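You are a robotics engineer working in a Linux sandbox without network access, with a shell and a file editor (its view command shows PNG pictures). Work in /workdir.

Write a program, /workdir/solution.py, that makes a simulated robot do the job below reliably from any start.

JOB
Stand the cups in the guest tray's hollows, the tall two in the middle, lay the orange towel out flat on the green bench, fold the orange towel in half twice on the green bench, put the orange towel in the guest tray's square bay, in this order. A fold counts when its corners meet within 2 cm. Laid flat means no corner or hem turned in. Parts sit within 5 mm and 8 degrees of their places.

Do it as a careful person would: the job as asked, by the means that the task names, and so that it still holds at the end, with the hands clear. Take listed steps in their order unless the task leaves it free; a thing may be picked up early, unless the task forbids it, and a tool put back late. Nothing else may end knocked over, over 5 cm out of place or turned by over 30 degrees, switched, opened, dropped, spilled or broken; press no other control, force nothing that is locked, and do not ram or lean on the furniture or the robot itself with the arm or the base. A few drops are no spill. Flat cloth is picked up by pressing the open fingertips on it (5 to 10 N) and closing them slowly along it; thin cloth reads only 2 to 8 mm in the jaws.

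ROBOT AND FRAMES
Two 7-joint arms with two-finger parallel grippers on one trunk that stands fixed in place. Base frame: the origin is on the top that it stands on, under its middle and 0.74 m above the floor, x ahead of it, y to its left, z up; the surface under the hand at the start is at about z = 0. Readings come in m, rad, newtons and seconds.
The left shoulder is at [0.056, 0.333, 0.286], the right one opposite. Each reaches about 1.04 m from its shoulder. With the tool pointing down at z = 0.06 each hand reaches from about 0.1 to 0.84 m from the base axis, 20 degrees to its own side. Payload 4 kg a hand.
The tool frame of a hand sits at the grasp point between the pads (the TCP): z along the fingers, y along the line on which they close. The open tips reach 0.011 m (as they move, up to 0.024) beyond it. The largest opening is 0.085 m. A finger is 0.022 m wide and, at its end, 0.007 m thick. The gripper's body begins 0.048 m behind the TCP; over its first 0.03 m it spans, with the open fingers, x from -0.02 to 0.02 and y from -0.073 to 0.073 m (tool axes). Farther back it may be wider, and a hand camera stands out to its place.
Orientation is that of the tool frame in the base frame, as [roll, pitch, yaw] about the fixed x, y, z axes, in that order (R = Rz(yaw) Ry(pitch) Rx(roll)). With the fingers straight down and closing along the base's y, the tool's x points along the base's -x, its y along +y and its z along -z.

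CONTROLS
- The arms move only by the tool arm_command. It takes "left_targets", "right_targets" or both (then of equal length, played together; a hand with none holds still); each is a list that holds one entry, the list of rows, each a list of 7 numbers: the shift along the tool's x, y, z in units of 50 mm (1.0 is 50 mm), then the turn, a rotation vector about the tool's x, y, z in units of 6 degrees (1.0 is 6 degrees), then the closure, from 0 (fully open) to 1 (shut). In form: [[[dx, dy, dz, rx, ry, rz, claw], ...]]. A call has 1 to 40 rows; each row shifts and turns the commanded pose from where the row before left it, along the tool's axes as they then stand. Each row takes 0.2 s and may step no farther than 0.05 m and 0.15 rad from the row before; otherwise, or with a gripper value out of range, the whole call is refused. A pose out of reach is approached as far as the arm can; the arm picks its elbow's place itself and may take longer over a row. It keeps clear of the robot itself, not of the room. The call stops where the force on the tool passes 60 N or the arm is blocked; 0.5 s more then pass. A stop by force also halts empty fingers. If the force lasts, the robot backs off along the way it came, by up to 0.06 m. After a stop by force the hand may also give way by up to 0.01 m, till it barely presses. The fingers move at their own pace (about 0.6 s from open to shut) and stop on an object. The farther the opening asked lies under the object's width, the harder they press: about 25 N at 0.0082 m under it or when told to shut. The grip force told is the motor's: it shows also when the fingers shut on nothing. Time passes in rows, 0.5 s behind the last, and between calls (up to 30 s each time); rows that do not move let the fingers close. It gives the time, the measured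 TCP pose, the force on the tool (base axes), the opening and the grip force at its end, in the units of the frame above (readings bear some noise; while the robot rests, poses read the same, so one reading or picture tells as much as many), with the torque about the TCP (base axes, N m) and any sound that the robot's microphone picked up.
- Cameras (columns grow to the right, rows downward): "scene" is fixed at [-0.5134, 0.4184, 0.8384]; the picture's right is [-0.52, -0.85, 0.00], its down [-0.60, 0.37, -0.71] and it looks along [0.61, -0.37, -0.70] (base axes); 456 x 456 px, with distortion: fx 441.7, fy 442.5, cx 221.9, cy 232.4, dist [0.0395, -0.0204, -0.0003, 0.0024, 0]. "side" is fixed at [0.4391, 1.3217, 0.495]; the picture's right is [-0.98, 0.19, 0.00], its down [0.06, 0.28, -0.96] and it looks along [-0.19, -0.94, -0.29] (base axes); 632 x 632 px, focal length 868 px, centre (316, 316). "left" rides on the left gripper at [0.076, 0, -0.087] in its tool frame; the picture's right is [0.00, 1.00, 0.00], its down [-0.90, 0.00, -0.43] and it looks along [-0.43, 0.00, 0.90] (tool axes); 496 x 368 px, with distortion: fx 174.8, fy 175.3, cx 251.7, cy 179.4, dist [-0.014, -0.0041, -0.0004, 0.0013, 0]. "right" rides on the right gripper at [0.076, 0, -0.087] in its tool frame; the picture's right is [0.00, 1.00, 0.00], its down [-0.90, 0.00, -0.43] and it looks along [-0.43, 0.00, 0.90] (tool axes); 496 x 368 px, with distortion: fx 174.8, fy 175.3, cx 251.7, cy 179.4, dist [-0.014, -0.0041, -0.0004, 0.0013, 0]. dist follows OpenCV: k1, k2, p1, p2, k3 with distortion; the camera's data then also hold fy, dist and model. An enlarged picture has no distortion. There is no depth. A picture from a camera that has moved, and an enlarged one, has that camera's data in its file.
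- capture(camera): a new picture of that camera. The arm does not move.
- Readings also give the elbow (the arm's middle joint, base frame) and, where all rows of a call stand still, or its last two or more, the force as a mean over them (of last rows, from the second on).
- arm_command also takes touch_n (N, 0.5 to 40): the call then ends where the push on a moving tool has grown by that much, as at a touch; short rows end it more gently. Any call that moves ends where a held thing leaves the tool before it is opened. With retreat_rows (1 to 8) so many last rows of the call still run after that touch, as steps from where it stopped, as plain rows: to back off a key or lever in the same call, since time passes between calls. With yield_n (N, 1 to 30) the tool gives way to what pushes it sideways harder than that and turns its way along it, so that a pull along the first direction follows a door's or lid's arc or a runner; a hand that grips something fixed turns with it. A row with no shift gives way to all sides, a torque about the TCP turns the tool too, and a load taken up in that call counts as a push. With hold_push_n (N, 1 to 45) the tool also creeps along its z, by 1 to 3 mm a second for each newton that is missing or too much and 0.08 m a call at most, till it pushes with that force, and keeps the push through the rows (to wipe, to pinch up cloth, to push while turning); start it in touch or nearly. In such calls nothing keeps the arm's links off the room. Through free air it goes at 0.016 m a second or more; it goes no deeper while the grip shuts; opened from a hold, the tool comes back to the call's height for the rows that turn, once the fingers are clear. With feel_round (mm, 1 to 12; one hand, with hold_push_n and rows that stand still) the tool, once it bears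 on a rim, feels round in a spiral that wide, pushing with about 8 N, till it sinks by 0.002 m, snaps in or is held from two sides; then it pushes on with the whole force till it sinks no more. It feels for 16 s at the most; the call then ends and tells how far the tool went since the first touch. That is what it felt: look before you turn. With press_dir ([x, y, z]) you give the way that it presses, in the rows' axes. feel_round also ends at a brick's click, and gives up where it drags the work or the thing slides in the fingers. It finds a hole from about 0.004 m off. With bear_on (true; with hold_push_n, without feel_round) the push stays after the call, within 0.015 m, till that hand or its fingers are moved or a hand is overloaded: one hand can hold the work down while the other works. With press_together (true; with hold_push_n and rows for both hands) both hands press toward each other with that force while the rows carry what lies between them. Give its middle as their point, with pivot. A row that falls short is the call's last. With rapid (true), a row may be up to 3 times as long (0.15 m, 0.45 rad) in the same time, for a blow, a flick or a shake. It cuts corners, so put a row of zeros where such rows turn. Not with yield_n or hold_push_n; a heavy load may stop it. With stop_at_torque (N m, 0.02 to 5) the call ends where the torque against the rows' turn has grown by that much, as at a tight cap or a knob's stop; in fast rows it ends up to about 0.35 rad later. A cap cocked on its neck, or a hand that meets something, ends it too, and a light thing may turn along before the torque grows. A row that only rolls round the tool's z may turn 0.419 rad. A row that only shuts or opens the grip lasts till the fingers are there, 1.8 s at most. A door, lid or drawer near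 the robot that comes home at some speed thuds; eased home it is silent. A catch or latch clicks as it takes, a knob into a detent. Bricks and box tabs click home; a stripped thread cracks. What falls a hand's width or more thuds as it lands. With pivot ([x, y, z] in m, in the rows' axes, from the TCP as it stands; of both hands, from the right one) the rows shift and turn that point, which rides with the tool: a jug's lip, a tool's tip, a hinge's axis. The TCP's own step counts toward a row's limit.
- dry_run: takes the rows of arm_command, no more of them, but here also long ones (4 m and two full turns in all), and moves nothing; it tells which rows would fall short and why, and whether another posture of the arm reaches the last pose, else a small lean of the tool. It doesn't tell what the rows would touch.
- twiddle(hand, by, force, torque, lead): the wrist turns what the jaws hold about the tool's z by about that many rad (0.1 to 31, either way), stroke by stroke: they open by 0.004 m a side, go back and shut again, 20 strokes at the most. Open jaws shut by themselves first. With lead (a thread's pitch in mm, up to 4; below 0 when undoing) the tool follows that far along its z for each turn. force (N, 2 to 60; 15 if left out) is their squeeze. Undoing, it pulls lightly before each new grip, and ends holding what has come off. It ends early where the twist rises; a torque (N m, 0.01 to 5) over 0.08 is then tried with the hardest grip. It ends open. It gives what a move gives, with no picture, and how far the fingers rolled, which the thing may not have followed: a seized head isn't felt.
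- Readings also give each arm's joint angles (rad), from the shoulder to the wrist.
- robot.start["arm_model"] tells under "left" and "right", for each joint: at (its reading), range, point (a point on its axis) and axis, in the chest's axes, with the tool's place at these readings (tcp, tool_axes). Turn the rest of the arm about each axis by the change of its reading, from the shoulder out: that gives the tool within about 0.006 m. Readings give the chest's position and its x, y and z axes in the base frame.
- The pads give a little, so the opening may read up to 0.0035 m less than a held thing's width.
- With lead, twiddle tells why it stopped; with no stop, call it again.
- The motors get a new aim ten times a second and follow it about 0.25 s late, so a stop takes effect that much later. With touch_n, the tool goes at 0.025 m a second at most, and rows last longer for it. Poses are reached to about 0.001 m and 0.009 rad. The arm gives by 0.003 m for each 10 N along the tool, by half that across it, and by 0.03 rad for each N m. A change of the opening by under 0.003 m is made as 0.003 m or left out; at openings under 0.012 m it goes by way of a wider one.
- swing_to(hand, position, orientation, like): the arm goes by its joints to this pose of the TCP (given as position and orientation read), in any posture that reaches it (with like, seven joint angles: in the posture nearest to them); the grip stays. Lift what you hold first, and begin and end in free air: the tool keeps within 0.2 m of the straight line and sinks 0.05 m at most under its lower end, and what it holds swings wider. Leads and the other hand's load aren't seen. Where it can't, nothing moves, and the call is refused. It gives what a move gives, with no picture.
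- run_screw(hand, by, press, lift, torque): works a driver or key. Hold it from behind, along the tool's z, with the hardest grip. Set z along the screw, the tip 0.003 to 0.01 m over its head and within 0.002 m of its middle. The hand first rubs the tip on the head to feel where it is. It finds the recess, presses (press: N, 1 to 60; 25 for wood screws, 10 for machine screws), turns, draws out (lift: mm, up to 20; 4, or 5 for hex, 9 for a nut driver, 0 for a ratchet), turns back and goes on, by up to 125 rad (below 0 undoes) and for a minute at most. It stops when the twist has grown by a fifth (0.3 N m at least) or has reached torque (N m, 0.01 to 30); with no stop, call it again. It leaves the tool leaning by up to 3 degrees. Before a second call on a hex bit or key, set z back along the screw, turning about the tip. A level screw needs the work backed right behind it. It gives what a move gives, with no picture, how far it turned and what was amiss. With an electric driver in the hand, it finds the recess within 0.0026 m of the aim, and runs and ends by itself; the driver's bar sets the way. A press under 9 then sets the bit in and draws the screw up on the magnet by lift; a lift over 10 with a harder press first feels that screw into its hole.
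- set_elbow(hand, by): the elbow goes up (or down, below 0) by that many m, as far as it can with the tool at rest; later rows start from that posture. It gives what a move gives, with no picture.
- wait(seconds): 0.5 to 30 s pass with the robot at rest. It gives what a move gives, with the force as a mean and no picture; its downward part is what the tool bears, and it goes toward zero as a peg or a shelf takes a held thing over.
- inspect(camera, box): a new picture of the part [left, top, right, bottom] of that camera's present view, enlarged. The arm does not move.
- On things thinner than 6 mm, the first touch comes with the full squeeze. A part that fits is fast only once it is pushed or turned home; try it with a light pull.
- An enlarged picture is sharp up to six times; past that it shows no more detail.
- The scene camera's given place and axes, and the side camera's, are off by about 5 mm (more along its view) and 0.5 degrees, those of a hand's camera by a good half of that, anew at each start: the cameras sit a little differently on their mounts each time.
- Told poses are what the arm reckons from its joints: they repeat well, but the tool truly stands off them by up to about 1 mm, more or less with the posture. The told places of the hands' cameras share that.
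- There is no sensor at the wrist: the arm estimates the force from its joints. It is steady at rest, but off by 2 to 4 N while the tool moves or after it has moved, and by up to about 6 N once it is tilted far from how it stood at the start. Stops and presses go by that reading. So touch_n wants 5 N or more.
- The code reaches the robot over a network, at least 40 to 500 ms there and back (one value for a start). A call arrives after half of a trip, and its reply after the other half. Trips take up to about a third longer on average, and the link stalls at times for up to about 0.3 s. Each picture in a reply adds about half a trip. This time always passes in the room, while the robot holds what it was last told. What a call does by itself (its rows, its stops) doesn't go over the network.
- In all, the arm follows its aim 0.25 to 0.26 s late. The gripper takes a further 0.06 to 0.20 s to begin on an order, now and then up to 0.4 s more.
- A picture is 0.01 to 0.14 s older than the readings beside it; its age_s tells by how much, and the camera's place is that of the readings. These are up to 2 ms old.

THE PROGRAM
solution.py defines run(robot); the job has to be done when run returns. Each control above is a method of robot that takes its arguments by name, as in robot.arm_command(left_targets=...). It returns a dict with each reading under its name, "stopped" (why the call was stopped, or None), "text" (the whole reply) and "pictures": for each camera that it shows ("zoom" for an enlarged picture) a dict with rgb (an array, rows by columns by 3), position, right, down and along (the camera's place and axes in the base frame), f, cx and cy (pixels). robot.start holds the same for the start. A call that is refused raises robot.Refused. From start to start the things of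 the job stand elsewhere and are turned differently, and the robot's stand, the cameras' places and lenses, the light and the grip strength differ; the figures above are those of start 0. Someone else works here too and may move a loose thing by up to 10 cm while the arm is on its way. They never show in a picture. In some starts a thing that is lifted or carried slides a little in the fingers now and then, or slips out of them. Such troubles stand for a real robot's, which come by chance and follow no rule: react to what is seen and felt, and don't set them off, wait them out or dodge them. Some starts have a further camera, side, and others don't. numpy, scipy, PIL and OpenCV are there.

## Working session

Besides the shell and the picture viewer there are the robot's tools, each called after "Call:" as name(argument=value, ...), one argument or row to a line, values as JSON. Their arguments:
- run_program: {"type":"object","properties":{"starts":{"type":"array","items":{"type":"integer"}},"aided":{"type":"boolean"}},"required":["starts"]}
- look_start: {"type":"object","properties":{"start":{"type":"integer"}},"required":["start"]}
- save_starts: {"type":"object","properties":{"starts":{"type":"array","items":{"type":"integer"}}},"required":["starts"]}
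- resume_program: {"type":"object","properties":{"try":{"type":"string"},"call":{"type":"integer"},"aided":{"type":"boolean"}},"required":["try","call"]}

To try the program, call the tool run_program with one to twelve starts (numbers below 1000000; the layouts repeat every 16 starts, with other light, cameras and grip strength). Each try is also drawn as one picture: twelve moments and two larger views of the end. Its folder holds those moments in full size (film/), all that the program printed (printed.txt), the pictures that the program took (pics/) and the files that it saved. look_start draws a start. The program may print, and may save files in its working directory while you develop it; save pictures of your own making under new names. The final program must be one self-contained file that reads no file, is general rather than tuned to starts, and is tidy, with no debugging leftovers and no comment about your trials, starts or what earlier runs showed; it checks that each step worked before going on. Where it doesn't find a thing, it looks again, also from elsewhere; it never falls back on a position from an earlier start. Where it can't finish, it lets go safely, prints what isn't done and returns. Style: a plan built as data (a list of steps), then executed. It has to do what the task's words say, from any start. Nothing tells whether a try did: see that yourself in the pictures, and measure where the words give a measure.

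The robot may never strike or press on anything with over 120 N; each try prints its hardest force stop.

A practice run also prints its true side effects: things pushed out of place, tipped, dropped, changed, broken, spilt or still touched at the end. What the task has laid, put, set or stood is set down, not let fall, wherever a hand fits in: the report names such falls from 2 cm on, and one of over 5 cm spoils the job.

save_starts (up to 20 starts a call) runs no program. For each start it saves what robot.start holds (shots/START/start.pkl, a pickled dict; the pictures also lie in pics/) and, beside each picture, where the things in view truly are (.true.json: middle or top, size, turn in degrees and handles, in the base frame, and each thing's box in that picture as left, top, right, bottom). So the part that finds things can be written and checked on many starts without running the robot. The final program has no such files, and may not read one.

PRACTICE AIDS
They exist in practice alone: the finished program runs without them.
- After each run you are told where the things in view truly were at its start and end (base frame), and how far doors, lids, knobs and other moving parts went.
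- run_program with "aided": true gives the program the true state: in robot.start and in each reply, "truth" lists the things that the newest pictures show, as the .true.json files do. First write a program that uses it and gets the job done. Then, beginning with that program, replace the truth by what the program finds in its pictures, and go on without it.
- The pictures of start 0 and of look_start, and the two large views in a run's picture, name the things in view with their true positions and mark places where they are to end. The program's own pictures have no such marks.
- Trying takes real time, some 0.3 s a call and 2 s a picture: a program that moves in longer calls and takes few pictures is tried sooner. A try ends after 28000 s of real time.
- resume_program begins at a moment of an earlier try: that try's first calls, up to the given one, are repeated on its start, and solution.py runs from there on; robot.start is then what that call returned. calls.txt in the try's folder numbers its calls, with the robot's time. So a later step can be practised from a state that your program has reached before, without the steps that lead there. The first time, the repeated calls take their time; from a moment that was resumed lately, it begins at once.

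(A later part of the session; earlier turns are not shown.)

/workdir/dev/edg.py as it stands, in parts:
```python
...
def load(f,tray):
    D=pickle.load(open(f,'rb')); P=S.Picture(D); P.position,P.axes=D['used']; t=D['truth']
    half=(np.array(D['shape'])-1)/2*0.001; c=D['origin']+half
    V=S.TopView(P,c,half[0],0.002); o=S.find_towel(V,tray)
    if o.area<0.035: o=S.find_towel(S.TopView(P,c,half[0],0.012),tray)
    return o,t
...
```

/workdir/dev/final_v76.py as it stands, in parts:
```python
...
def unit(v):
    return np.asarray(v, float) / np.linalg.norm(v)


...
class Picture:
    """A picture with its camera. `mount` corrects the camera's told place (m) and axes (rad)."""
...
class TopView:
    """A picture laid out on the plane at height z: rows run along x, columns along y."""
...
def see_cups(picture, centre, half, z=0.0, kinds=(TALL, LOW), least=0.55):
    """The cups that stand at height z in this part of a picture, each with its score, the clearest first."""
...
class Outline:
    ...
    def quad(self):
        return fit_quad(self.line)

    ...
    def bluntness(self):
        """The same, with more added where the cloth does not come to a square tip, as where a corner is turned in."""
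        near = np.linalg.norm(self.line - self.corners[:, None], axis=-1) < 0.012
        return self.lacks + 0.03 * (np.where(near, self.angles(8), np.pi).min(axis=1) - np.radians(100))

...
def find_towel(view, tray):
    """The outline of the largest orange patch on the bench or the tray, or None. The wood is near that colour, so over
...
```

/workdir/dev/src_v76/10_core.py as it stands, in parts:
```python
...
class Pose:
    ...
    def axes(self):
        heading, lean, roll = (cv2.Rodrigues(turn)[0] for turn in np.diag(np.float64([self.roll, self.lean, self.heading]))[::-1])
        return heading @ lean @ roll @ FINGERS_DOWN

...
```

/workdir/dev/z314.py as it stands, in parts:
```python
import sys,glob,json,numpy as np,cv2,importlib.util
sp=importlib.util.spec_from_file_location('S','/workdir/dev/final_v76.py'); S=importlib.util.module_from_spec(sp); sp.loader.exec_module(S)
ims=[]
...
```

```bash
cd /workdir; cat > dev/m77.py <<'E'
import numpy as np
B=[0.452,0.23]
D={316:([0.453,0.228],B,[[0.52, 0.165, 0.017], [0.52, 0.171, 0.007], [0.523, 0.17, 0.008], [0.519, 0.163, 0.007]],[[.326,.317],[.326,.204],[.326,.257],[.326,.143]]),
317:([0.453,0.229],B,[[0.524, 0.172, 0.011], [0.516, 0.164, 0.007], [0.517, 0.164, 0.009], [0.513, 0.159, 0.007]],[[.328,.317],[.327,.203],[.327,.257],[.327,.141]]),
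318:([0.452,0.229],B,[[0.519, 0.167, 0.016], [0.518, 0.171, 0.007], [0.524, 0.167, 0.008], [0.521, 0.165, 0.011]],[[.326,.318],[.325,.255],[.326,.203],[.326,.141]]),
319:([0.451,0.226],B,[[0.515, 0.162, 0.016], [0.518, 0.166, 0.007], [0.519, 0.164, 0.008], [0.515, 0.157, 0.015]],[[.326,.141],[.326,.204],[.327,.257],[.327,.318]]),
320:([0.444,0.225],[0.447,0.226],[[0.377, 0.161, 0.021], [0.376, 0.161, 0.008], [0.38, 0.164, 0.008], [0.378, 0.166, 0.007]],[[.326,.318],[.321,.204],[.323,.257],[.318,.14]]),
321:([0.451,0.227],B,[[0.514, 0.161, 0.015], [0.516, 0.166, 0.007], [0.518, 0.162, 0.008], [0.516, 0.16, 0.01]],[[.326,.142],[.326,.202],[.327,.256],[.326,.316]]),
322:([0.453,0.231],B,[[0.518, 0.159, 0.011], [0.52, 0.171, 0.012], [0.51, 0.168, 0.007], [0.52, 0.175, 0.016]],[[.325,.142],[.326,.203],[.326,.257],[.327,.318]]),
323:([0.454,0.227],B,[[0.517, 0.163, 0.017], [0.518, 0.167, 0.007], [0.523, 0.164, 0.008], [0.517, 0.16, 0.011]],[[.326,.319],[.326,.258],[.325,.202],[.326,.142]]),
324:([0.453,0.23],B,[[0.522, 0.168, 0.019], [0.521, 0.175, 0.007], [0.525, 0.171, 0.008], [0.522, 0.165, 0.009]],[[.325,.319],[.325,.203],[.326,.256],[.326,.142]]),
325:([0.451,0.228],B,[[0.516, 0.164, 0.018], [0.516, 0.169, 0.007], [0.523, 0.166, 0.008], [0.516, 0.161, 0.009]],[[.326,.319],[.325,.257],[.326,.204],[.326,.143]]),
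326:([0.403,0.228],[0.402,0.23],[[0.466, 0.163, 0.016], [0.466, 0.167, 0.007], [0.469, 0.164, 0.008], [0.468, 0.16, 0.01]],[[.277,.318],[.275,.256],[.276,.203],[.276,.142]]),
327:([0.454,0.228],B,[[0.519, 0.163, 0.016], [0.514, 0.166, 0.007], [0.52, 0.164, 0.009], [0.519, 0.163, 0.01]],[[.327,.141],[.326,.203],[.326,.256],[.326,.317]])}
for k,(m,b,c,cups) in D.items():
    c=np.array(c); b=np.array(b); a=np.radians(-2*(k==320)); R=np.array([[np.cos(a),np.sin(a)],[-np.sin(a),np.cos(a)]]); H=b+np.array([[-0.126,y] for y in(-0.088,-0.027,0.027,0.088)])@R
    print(k,'gap %.1f'%(1e3*np.linalg.norm(c[:,None]-c,axis=-1).max()),'off %.1f'%(1e3*np.linalg.norm(np.array(m)-b)),'cups %.1f'%(1e3*np.linalg.norm(np.array(cups)[:,None]-H,axis=-1).min(1).max()))
E
python3 dev/m77.py; python3 dev/seq.py 077 | sed 's/np.float64//g' | cut -c1-420; cat src/26_cupdo.py
```

```text
316 gap 11.7 off 2.2 cups 1.0
317 gap 17.5 off 1.4 cups 2.2
318 gap 9.9 off 1.0 cups 2.2
319 gap 12.4 off 4.1 cups 1.0
320 gap 14.9 off 3.2 cups 2.5
321 gap 9.6 off 3.2 cups 2.0
322 gap 16.9 off 1.4 cups 1.0
323 gap 10.9 off 3.6 cups 1.4
324 gap 13.9 off 1.0 cups 1.4
325 gap 12.4 off 2.2 cups 1.0
326 gap 9.8 off 2.2 cups 1.4
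327 gap 10.7 off 2.8 cups 1.4
316 [('109', (0.0178)), ('111', (0.0176)), ('121', (0.0198)), ('136', (0.0529)), ('148', (0.0748)), ('160', (0.0384)), ('183', (0.0385)), ('212', (0.0202))]
317 [('095', (0.0173)), ('097', (0.0171)), ('113', (0.0584)), ('126', (0.0749)), ('138', (0.0384)), ('168', (0.0198))]
318 [('102', (0.0183)), ('104', (0.0182)), ('119', (0.06)), ('132', (0.076)), ('144', (0.0393)), ('174', (0.0202))]
319 [('103', (0.018)), ('105', (0.0178)), ('120', (0.0601)), ('134', (0.0738)), ('145', (0.0377)), ('175', (0.0197))]
320 [('114', (0.0186)), ('117', (0.0183)), ('126', (0.0208)), ('141', (0.0481)), ('155', (0.055)), ('169', (0.0738)), ('181', (0.0386)), ('209', (0.0197)), ('296', (0.0243)), ('309', (0.027)), ('322', (0.069)), ('334', (0.0735)), ('344', (0.0385)), ('371', (0.0195))]
321 [('108', (0.018)), ('110', (0.0177)), ('125', (0.0581)), ('138', (0.0741)), ('150', (0.0382)), ('180', (0.02))]
322 [('096', (0.017)), ('098', (0.0171)), ('112', (0.0268)), ('126', (0.0348)), ('141', (0.0599)), ('154', (0.0735)), ('165', (0.0385)), ('189', (0.0386)), ('220', (0.0203))]
323 [('101', (0.019)), ('103', (0.0189)), ('119', (0.0576)), ('132', (0.0739)), ('144', (0.0381)), ('174', (0.0199))]
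324 [('097', (0.0191)), ('099', (0.019)), ('114', (0.0596)), ('127', (0.0756)), ('139', (0.0389)), ('171', (0.0203)), ('185', (0.0203)), ('200', (0.0203))]
325 [('113', (0.0189)), ('115', (0.0187)), ('125', (0.0209)), ('140', (0.0583)), ('152', (0.0759)), ('164', (0.0389)), ('194', (0.0204))]
326 [('097', (0.0177)), ('099', (0.0177)), ('115', (0.0586)), ('128', (0.0748)), ('140', (0.0385)), ('171', (0.0199))]
327 [('104', (0.0194)), ('106', (0.0193)), ('121', (0.058)), ('134', (0.0742)), ('146', (0.0382)), ('177', (0.0196))]

# ---------------------------------------------------------------- standing the cups in the tray

CUP_VANTAGES = ((-1.3, 0.22, 1.57), (-0.4, 0.22, 1.57), (0.5, 0.22, 1.57), (1.2, 0.22, 1.57), (0.0, 0.3, 3.1),
                (-0.9, 0.3, 3.1), (-1.2, 0.45, 3.1), (-0.8, 0.5, 1.57), (-1.3, 0.22, 4.7))  # bearing, distance, turn
SQUEEZE = 0.009                      # how far under a cup's width the jaws aim
FEELING = [np.zeros(2)] + [0.0022 * toward(angle) for angle in np.radians([0, 180, 60, 240, 120, 300])]


def sightings(picture, tray, centre, half):
    """The scored cups in this part of a picture, on the bench or on the tray."""
    found = [pair for pair in see_cups(picture, centre, half) if not tray.covers(pair[1].xy, 0.02)]
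    for _, cup in see_cups(picture, tray.centre, 0.17, HOLLOW_FLOOR):
        if tray.covers(cup.xy, 0.02):
            found += see_cups(picture, cup.xy, 0.015, tray.floor(cup.xy), [cup.kind])[:1]
    return found


def sits_in(cup, seat):
    return cup.kind is seat.kind and dist(cup.xy, seat.xy) < 0.004


def look_at_cups(job):
    """Look till two cups of each kind are seen, and sort them into those in their hollows and the loose ones."""
    rig = job.rig
    picture = look_at_tray(job, (-0.07, 0.0), 0.2)
    found = sightings(picture, job.tray, job.tray.centre, 0.2)
    job.seated = [seat for seat in seats(job.tray) if any(sits_in(cup, seat) for _, cup in found)]
    keep(rig, 'row', picture)  # DEV
    if len(job.seated) == len(HOLLOWS):
        turn = rig.wrist_turn("left", rig.pose["left"])
        picture = look_at_tray(job, (-0.07, 0.0), 0.18, turn + (2.5 if turn < np.pi else -2.5))
        found = sightings(picture, job.tray, job.tray.centre, 0.2)
        job.seated = [seat for seat in seats(job.tray) if any(sits_in(cup, seat) for _, cup in found)]
        keep(rig, 'row', picture)  # DEV
    for angle, out, turn in CUP_VANTAGES:
        cups = [cup for _, cup in clearest(found) if all(dist(cup.xy, seat.xy) > 0.02 for seat in job.seated)]
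        missing = {kind: 2 - sum(seat.kind is kind for seat in job.seated) for kind in (TALL, LOW)}
        job.loose = [cup for kind, count in missing.items() for cup in [c for c in cups if c.kind is kind][:count]]
        if len(job.seated + job.loose) == len(HOLLOWS):
            note('SEEN', len(job.seated), [(round(s, 2), c.kind.name[0], np.round(c.xy, 4).tolist(), c.z) for s, c in clearest(found)]); things(rig, 'seen')  # DEV
            return
        spot = rig.shoulder["left"][:2] + out * toward(angle)
        rig.look_from(spot, 0.22, turn)
        picture = rig.close_up(square(spot, 0.2, 0.0))
        found += sightings(picture, job.tray, spot, 0.3)
        keep(rig, 'survey', picture)  # DEV
    raise Trouble("not all four cups are seen standing")


def cups_are_seated(job):
    return len(job.seated) == len(HOLLOWS)


def open_and_leave(rig, opening):
    apart = rig.pose["left"].but(opening=opening)
    rig.go("left", apart, apart, apart, apart.drawn_back(HOVER))


def take_cup(rig, move):
    """Grip the cup, after a last look from just over it."""
    cup, width = move.cup, 2 * move.cup.kind.radius
    rig.unwind("left")
    rig.travel({"left": move.take.drawn_back(HOVER)})
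    picture = rig.close_up(square(cup.xy, 0.055, cup.top))
    keep(rig, 'hover', picture)  # DEV
    seen = see_cups(picture, cup.xy, 0.006, cup.z, [cup.kind])
    if not seen:
        raise Trouble("the cup is no longer at its place")
    grip = move.take.shifted(seen[0][1].xy - cup.xy)
    rig.go("left", grip.drawn_back(cup.top + 0.012))
    if rig.go("left", grip, touch_n=7):
        rig.go("left", grip.drawn_back(HOVER))
        raise Trouble("the fingers touched something on their way round the cup")
    rig.go("left", *[grip.but(opening=width + more) for more in (0.006, 0.0, -SQUEEZE, -SQUEEZE, -SQUEEZE)])
    note('WIDTH', rig.width('left'), grip.xy - move.take.xy); things(rig, 'shut')  # DEV
    check_hold(rig, move)


def check_hold(rig, move):
    if abs(rig.width("left") - 2 * move.cup.kind.radius + 0.001) > 0.004:
        open_and_leave(rig, move.take.opening)
        raise Trouble("the cup is not in the fingers")


def carry_cup(rig, move, way):
    opening = rig.pose["left"].opening
    rig.go("left", *[p.but(opening=opening) for p in way], step=0.02)
    note('WIDTH', rig.width('left')); things(rig, 'over')  # DEV
    check_hold(rig, move)


def lower_cup(rig, put):
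    """Lower the held cup till it bears on something; gives how far over the pose `put` that is."""
    put = put.but(opening=rig.pose["left"].opening)
    rig.go("left", put.but(z=max(rig.pose["left"].z, put.z + 0.012)), step=0.01)
    rig.go("left", put.shifted(up=-0.003), step=0.002, touch_n=6)
    note('PUT', rig.read_pose("left").z - put.z); things(rig, 'down')  # DEV
    return rig.read_pose("left").z - put.z


def feel_into_hollow(rig, move):
    """Lower the cup at the hollow's place, and round it if it bears on the rim; tells whether it went in."""
    for offset in FEELING:
        if lower_cup(rig, move.put.shifted(offset)) < 0.004:
            return True
        rig.go("left", rig.pose["left"].shifted(up=0.004))
        check_hold(rig, move)
    return False


def seat_a_cup(job):
    """Take the cup that is best taken next to its hollow. If it does not go in, it is stood back where it was."""
    rig = job.rig
    move = plan_cups(rig, job.tray, job.loose, job.seated)[0]
    if move.take is None:
        move = plan_detour(rig, job.tray, job.loose, job.seated)
    if move.take is None:
        raise Trouble("the hand has no room to take a cup")
    note('MOVE', move.cup.kind.name, move.cup.xy, move.goal.xy, np.degrees([move.take.lean, move.take.heading, move.put.heading]), move.cost)  # DEV
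    take_cup(rig, move)
    carry_cup(rig, move, [rig.pose["left"].but(z=move.way[0].z)] + move.way)
    if not feel_into_hollow(rig, move):
        carry_cup(rig, move, [p.shifted(up=0.008) for p in move.way[::-1]])
        lower_cup(rig, move.take)
    open_and_leave(rig, move.put.opening)
```

View /workdir/tmp/flat.png

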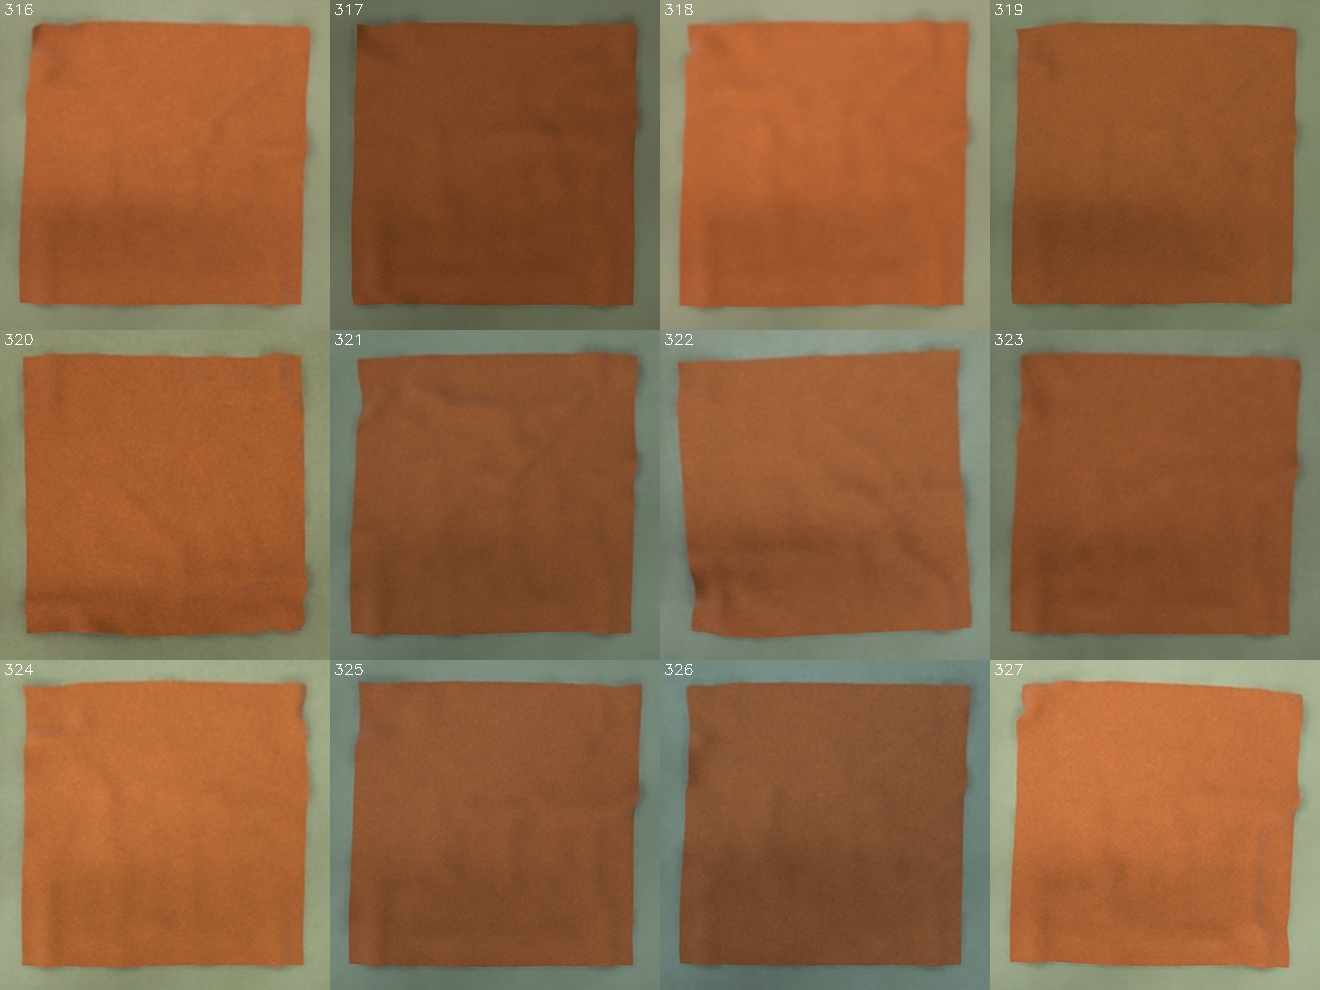

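View /workdir/tmp/f1.png

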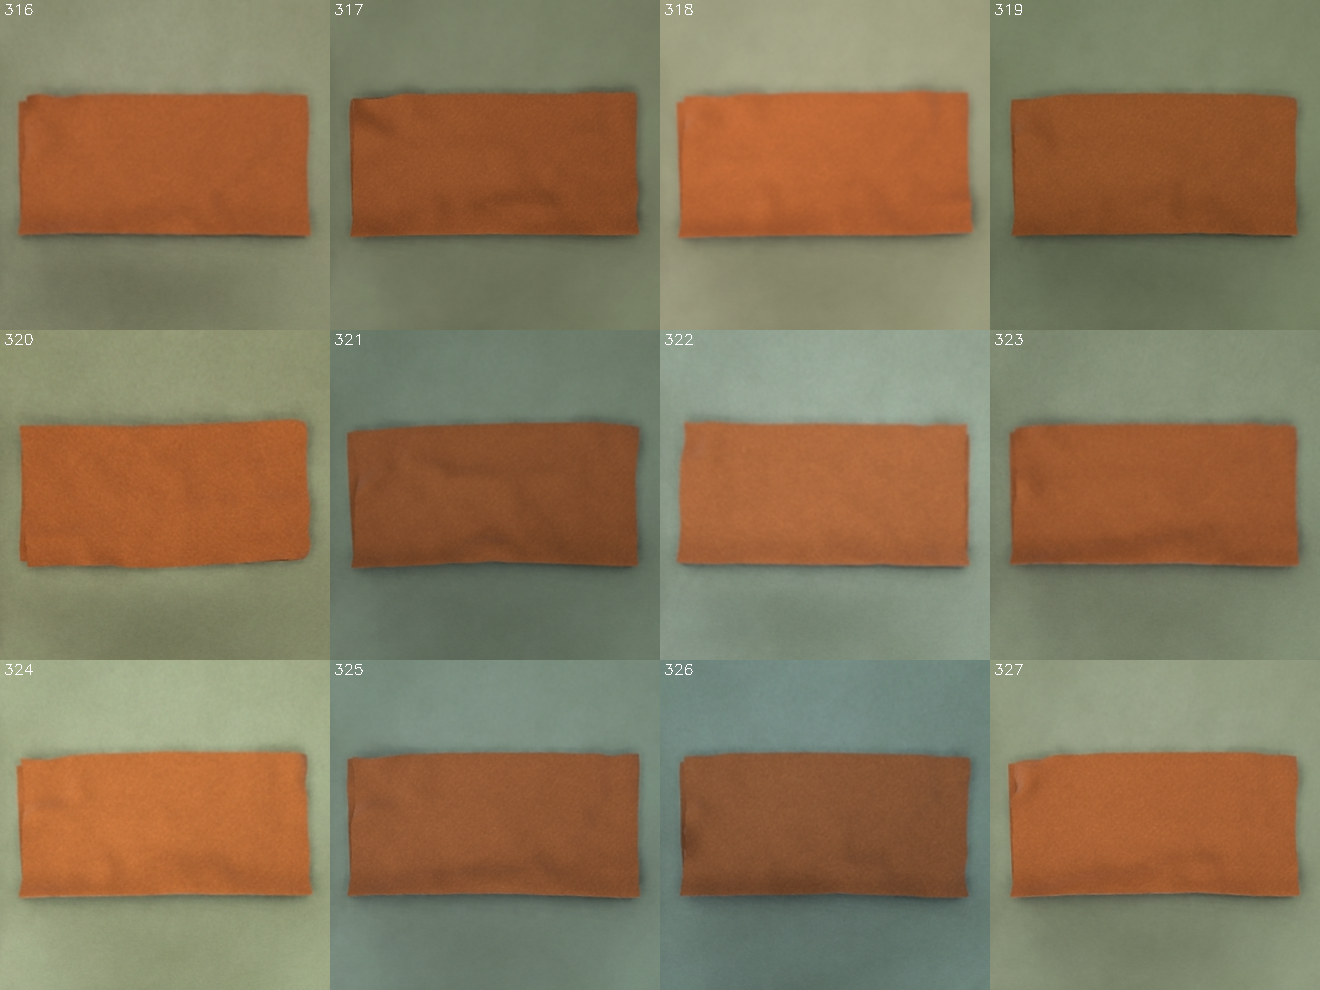

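```bash
cd /workdir; cat > dev/ev.py <<'E'
import glob,json,re,numpy as np
for d in ['077_start316','077_start320','077_start321','077_start325']:
    L=[l.split() for l in open(f'runs/{d}/calls.txt') if l[0].isdigit()]
    s=''.join({'arm_command':'a','inspect':'I','capture':'C','set_elbow':'e','swing_to':'s'}.get(l[3],'?') for l in L[:125]); print(d,s)
    Z=sorted(glob.glob(f'runs/{d}/pics/*_zoom.json'))
    print('  ',[(z.split('/')[-1][:3],np.round(json.load(open(z))['position'],2).tolist()) for z in Z if int(z.split('/')[-1][:3])<112 and json.load(open(z))['position'][2]<0.215])
E
python3 dev/ev.py; cat > dev/z316.py <<'E'
import sys,glob,json,numpy as np,cv2
ims=[]
for n in sorted(glob.glob('runs/077_start316/pics/*_zoom.json')):
    k=int(n.split('/')[-1][:3])
    if k==148 or 168<=k<=179:
        im=cv2.imread(n[:-4]+'png'); im=cv2.resize(im,(420,312)); cv2.putText(im,str(k),(3,14),0,0.5,(255,255,255),1); ims.append(im)
ims=(ims+[np.zeros_like(ims[0])]*6)[:6]
cv2.imwrite('tmp/z.png',np.vstack([np.hstack(ims[:3]),np.hstack(ims[3:6])]))
E
python3 dev/z316.py
```

```text
077_start316 aaCaIaIaIaIaIaIaIaIaaIaaaaaIaaIaaIaaaaaaaaIaaIaIaaaaaaaaIaIaIaaaaaaaaIaIaIaaaaaaaaIaIaeIaIaaaaaaaIaaaaaaaaaaaIaaaaaaaaaaIaaaa
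   [('028', [0.14, 0.21, 0.21]), ('043', [0.17, 0.2, 0.2]), ('061', [0.25, 0.0, 0.19]), ('077', [0.16, 0.11, 0.19]), ('092', [0.2, 0.17, 0.2])]
077_start320 aaeCaIaIaIaIaIaIaIaIaIaaaaaaaaIaIaIaaaaaaaaIaIaeIaaaaaaasaaIaaIaIaaaaaIaIaIaaaaaaaaIaIaeIaIaaaaaaaIaaaaaaaaaaaIaaaaaaaaaaaIaa
   [('029', [0.21, 0.24, 0.21]), ('065', [0.1, 0.16, 0.21]), ('086', [0.14, 0.02, 0.19]), ('098', [0.14, -0.03, 0.19])]
077_start321 aaCaIaIaIaIaIaIaIaIaaIaaaaaIaaIaIaaaaaaaaIaIaIaaaaaaaaIaIaIaaaaaaaaIaIaIaaaaaaaaIaIaeIaIaaaaaaaaaaaIaaaaaaaaaaIaaaaaaaaaIaIaI
   [('028', [0.14, 0.21, 0.21]), ('043', [0.14, 0.02, 0.16]), ('060', [0.21, -0.0, 0.19]), ('076', [0.12, 0.19, 0.21]), ('091', [0.15, -0.1, 0.19])]
077_start325 aaCaIaIaIaIaIaIaIaIaIaIaaaaaaaaIaIaeIaaaaaaasaIaIaIaaaaaIaIaIaaaaaaaaIaIaaIaaaaaaaaIaIaIaIaaaaaaaIaaaaaaaaaaaIaaaaaaaaaaIaaaa
   [('030', [0.21, 0.29, 0.21]), ('048', [0.12, 0.13, 0.19]), ('068', [0.13, -0.05, 0.19]), ('081', [0.16, 0.11, 0.19]), ('098', [0.17, 0.21, 0.21])]
```

View /workdir/tmp/z.png

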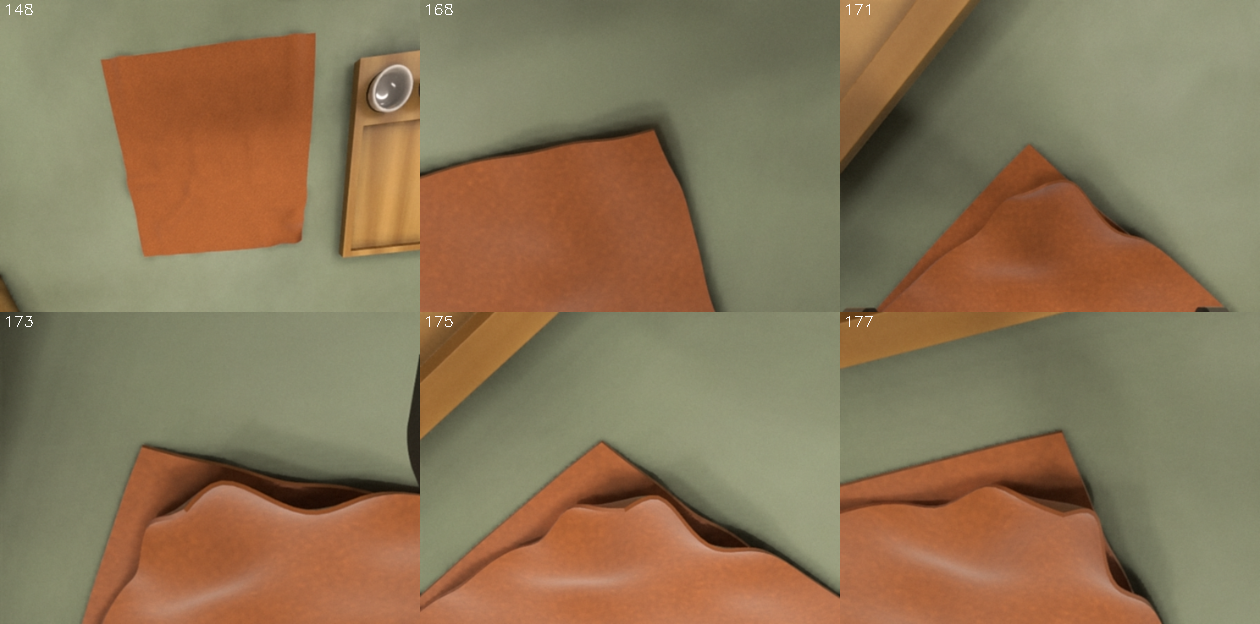

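```bash
cd /workdir; cat > dev/bl.py <<'E'
import sys,glob,json,numpy as np,cv2,importlib.util
sp=importlib.util.spec_from_file_location('S','/workdir/dev/final_v76.py'); S=importlib.util.module_from_spec(sp); sp.loader.exec_module(S)
class T:
    def covers(s,p,m): return np.zeros(np.shape(p)[:-1],bool)
ims=[]
for d in sorted(glob.glob('/workdir/runs/07[67]_*')):
    last=None
    for f in sorted(glob.glob(d+'/pics/*_zoom.json')):
        j=json.load(open(f)); pos=np.array(j['position'])
        if pos[2]<0.38 or pos[1]>0.15: continue
        j['rgb']=cv2.imread(f[:-4]+'png')[...,::-1]
        v=S.TopView(S.Picture(j),np.array([0.42,pos[1]-0.03]),0.26,0.002); t=S.find_towel(v,T())
        if t and t.area>0.068: last=t
    k=last.bluntness.argmax(); print(d[-3:],np.round(1e3*last.bluntness).astype(int),np.round(1e3*last.lacks).astype(int),np.round(1e3*last.sides).astype(int))
    v=S.TopView(last.view.picture,last.quad[k]+0.012*S.unit(last.centre-last.quad[k]),0.035,0.002,0.07/200); im=np.uint8(np.clip(v.rgb*1.15,0,255))[:200,:200][::-1,::-1,::-1].copy()
    cv2.putText(im,f'{d[-3:]} {1e3*last.bluntness[k]:.0f}',(3,14),0,0.5,(255,255,255),1); ims.append(im)
cv2.imwrite('tmp/z.png',np.vstack([np.hstack(ims[i:i+6]) for i in range(0,24,6)]))
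print()
for d,ks in (('316',(10,50)),('321',(10,50)),('320',(55,90)),('325',(42,72))):
    for f in sorted(glob.glob(f'/workdir/runs/077_start{d}/pics/*_zoom.json')):
        k=int(f.split('/')[-1][:3])
        if ks[0]<=k<=ks[1]:
            j=json.load(open(f)); j['rgb']=cv2.imread(f[:-4]+'png')[...,::-1]
            try: c=S.see_cups(S.Picture(j),np.array([0.12,0.15]),0.25)
            except Exception as e: c=[]
            c=[(x.kind.name[0],np.round(1e3*x.xy).astype(int).tolist()) for s,x in c if x.xy[0]<0.28]
            if c: print(d,k,round(j['position'][2],2),c)
E
timeout 400 python3 dev/bl.py
```

```text
304 [ 0 -2  7  5] [1 3 9 4] [269 267 266 269]
305 [ 1 13  3  5] [2 8 6 4] [265 272 271 270]
306 [ 5  0 12 -3] [3 2 7 6] [270 262 271 263]
307 [-1  8  6  4] [0 3 5 5] [266 263 265 265]
308 [ 4  9 -1  4] [2 5 5 4] [263 265 269 270]
309 [ 4  9 10  3] [3 4 7 3] [266 265 267 271]
310 [6 2 0 7] [5 1 1 4] [270 271 267 266]
311 [-1  1  5  4] [1 3 3 5] [273 272 271 271]
312 [3 5 1 1] [2 2 3 2] [269 271 272 271]
313 [ 3  5 -3  7] [2 2 2 6] [269 268 270 269]
314 [ 2  2  5 10] [1 1 2 7] [270 263 267 269]
315 [4 9 4 5] [3 4 4 4] [263 268 265 264]
316 [ 2  3 13  9] [1 2 7 6] [269 264 267 270]
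317 [ 0  0 -1  5] [1 1 3 4] [269 271 270 270]
318 [5 0 3 4] [4 1 2 4] [274 272 268 271]
319 [ 1 10  5  4] [1 5 7 3] [264 266 264 270]
320 [-1 14  4  8] [1 7 2 5] [265 261 267 267]
321 [0 9 0 8] [1 4 2 6] [267 266 266 271]
322 [ 9  6 -3  3] [9 3 1 5] [265 268 269 260]
323 [0 8 9 7] [1 4 4 6] [266 266 266 266]
324 [ 5 -2  4 -2] [4 1 5 5] [270 271 268 271]
325 [ 0 -1 -3  6] [1 2 3 5] [270 273 271 271]
326 [1 0 3 7] [1 1 4 5] [271 269 269 269]
327 [ 0 14  9  3] [1 7 8 4] [264 267 267 266]

316 16 0.32 [('l', [182, 122])]
316 19 0.4 [('l', [130, 227]), ('l', [174, 120])]
316 21 0.3 [('l', [130, 227])]
316 24 0.32 [('l', [180, 115]), ('l', [135, 222]), ('t', [119, 40])]
316 28 0.21 [('l', [138, 215])]
316 35 0.3 [('l', [169, 171]), ('l', [176, 115]), ('t', [278, 65])]
316 39 0.32 [('l', [180, 115]), ('l', [172, 171]), ('t', [119, 40])]
316 43 0.2 [('l', [167, 174])]
321 16 0.32 [('t', [240, 61])]
321 19 0.4 [('l', [135, 250])]
321 21 0.3 [('l', [135, 249])]
321 24 0.32 [('l', [88, 134]), ('l', [130, 255]), ('t', [177, -29]), ('t', [239, 70])]
321 28 0.21 [('l', [138, 251])]
321 35 0.3 [('t', [242, 70])]
321 40 0.32 [('l', [64, 206]), ('l', [88, 134]), ('t', [177, -29]), ('t', [239, 71])]
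321 43 0.16 [('l', [87, 126])]
320 61 0.32 [('l', [183, 83]), ('t', [100, 129])]
320 65 0.21 [('t', [98, 133])]
320 84 0.32 [('l', [183, 83])]
320 86 0.19 [('l', [184, 83])]
325 44 0.32 [('l', [168, 232]), ('l', [180, 14]), ('t', [86, 64])]
325 48 0.19 [('t', [86, 62])]
325 63 0.3 [('l', [165, 231])]
325 66 0.32 [('l', [168, 232]), ('l', [180, 14])]
325 68 0.19 [('l', [179, 16])]
```

View /workdir/tmp/z.png

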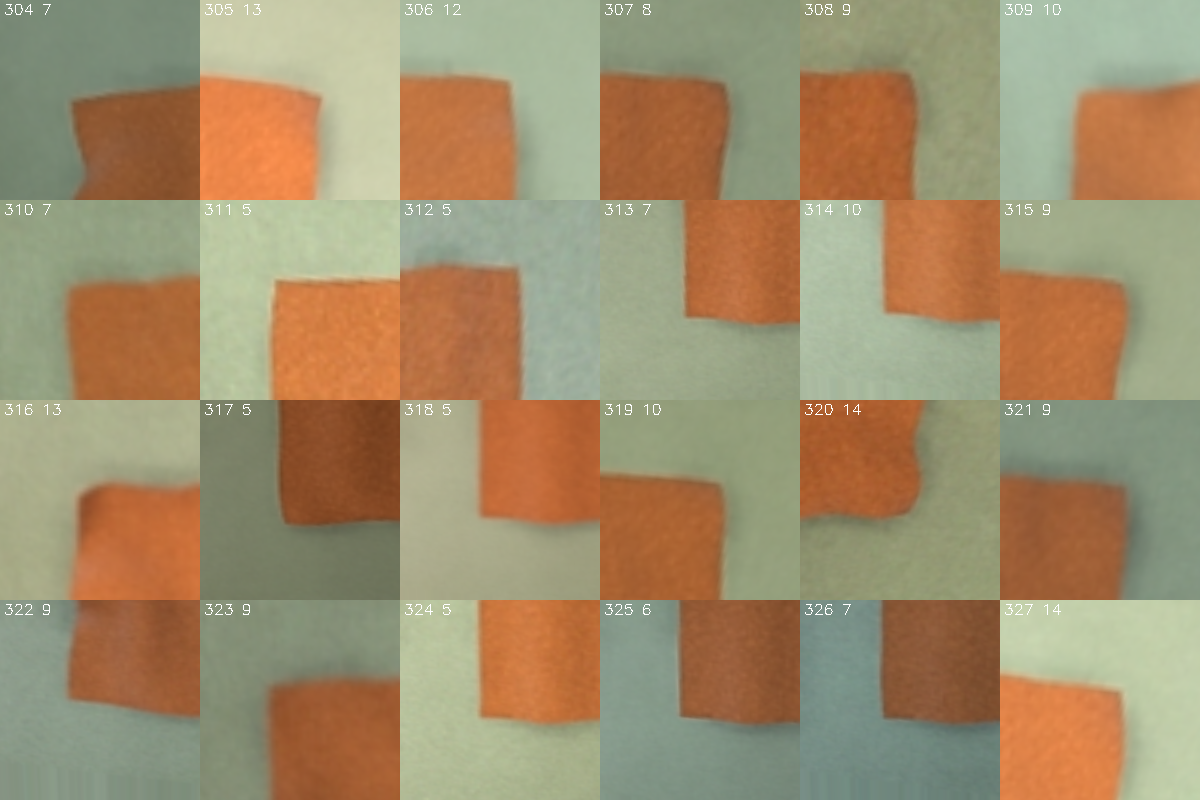

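```bash
cd /workdir; cat > dev/z320.py <<'E'
import sys,glob,json,numpy as np,cv2
ims=[]
Z=sorted(glob.glob('runs/077_start320/pics/*_zoom.json')); K=[int(n.split('/')[-1][:3]) for n in Z]
i=K.index(344); pick=Z[i+1:i+5]+Z[-3:-1]
for n in pick:
    im=cv2.imread(n[:-4]+'png'); im=cv2.resize(im,(420,312)); cv2.putText(im,n.split('/')[-1][:3],(3,14),0,0.5,(255,255,255),1); ims.append(im)
cv2.imwrite('tmp/z.png',np.vstack([np.hstack(ims[:3]),np.hstack(ims[3:6])]))
E
python3 dev/z320.py; cmp solution.py runs/077_start327/solution.py && cmp solution.py runs/076_start304/solution.py && echo same; grep -nE "open\(|DEV|truth|KK|pickle|import os" solution.py; grep -n "#" solution.py | grep -iE "trial|run [0-9]|start [0-9]|earlier|practice"
```

```text
same
```

View /workdir/tmp/z.png

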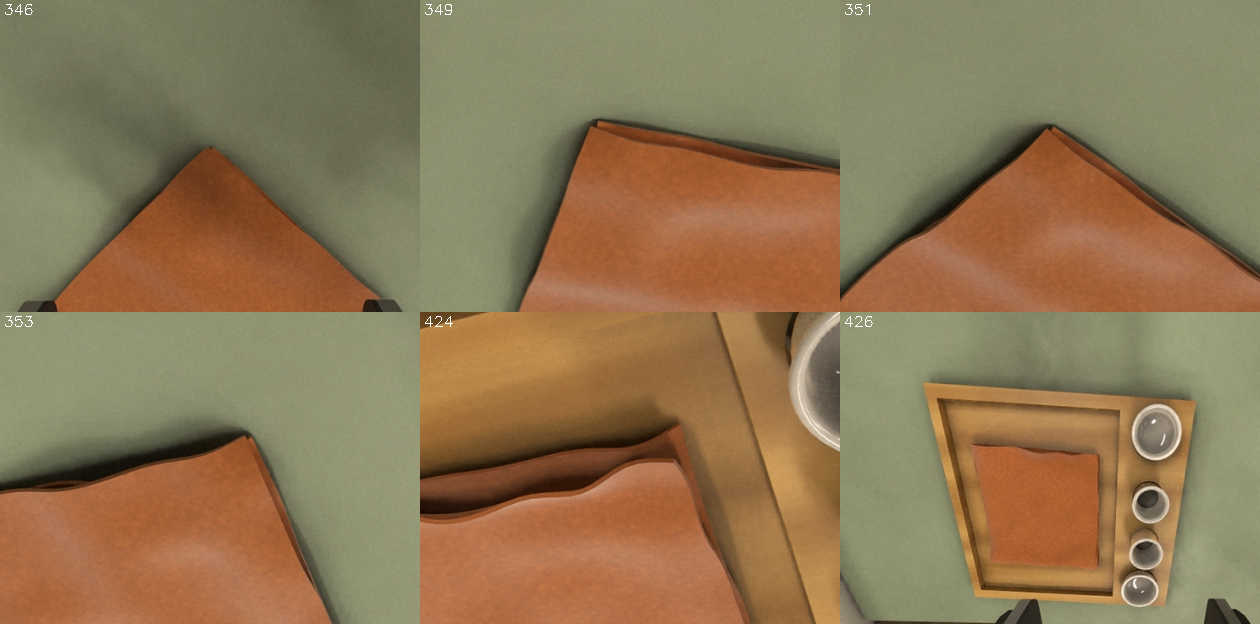

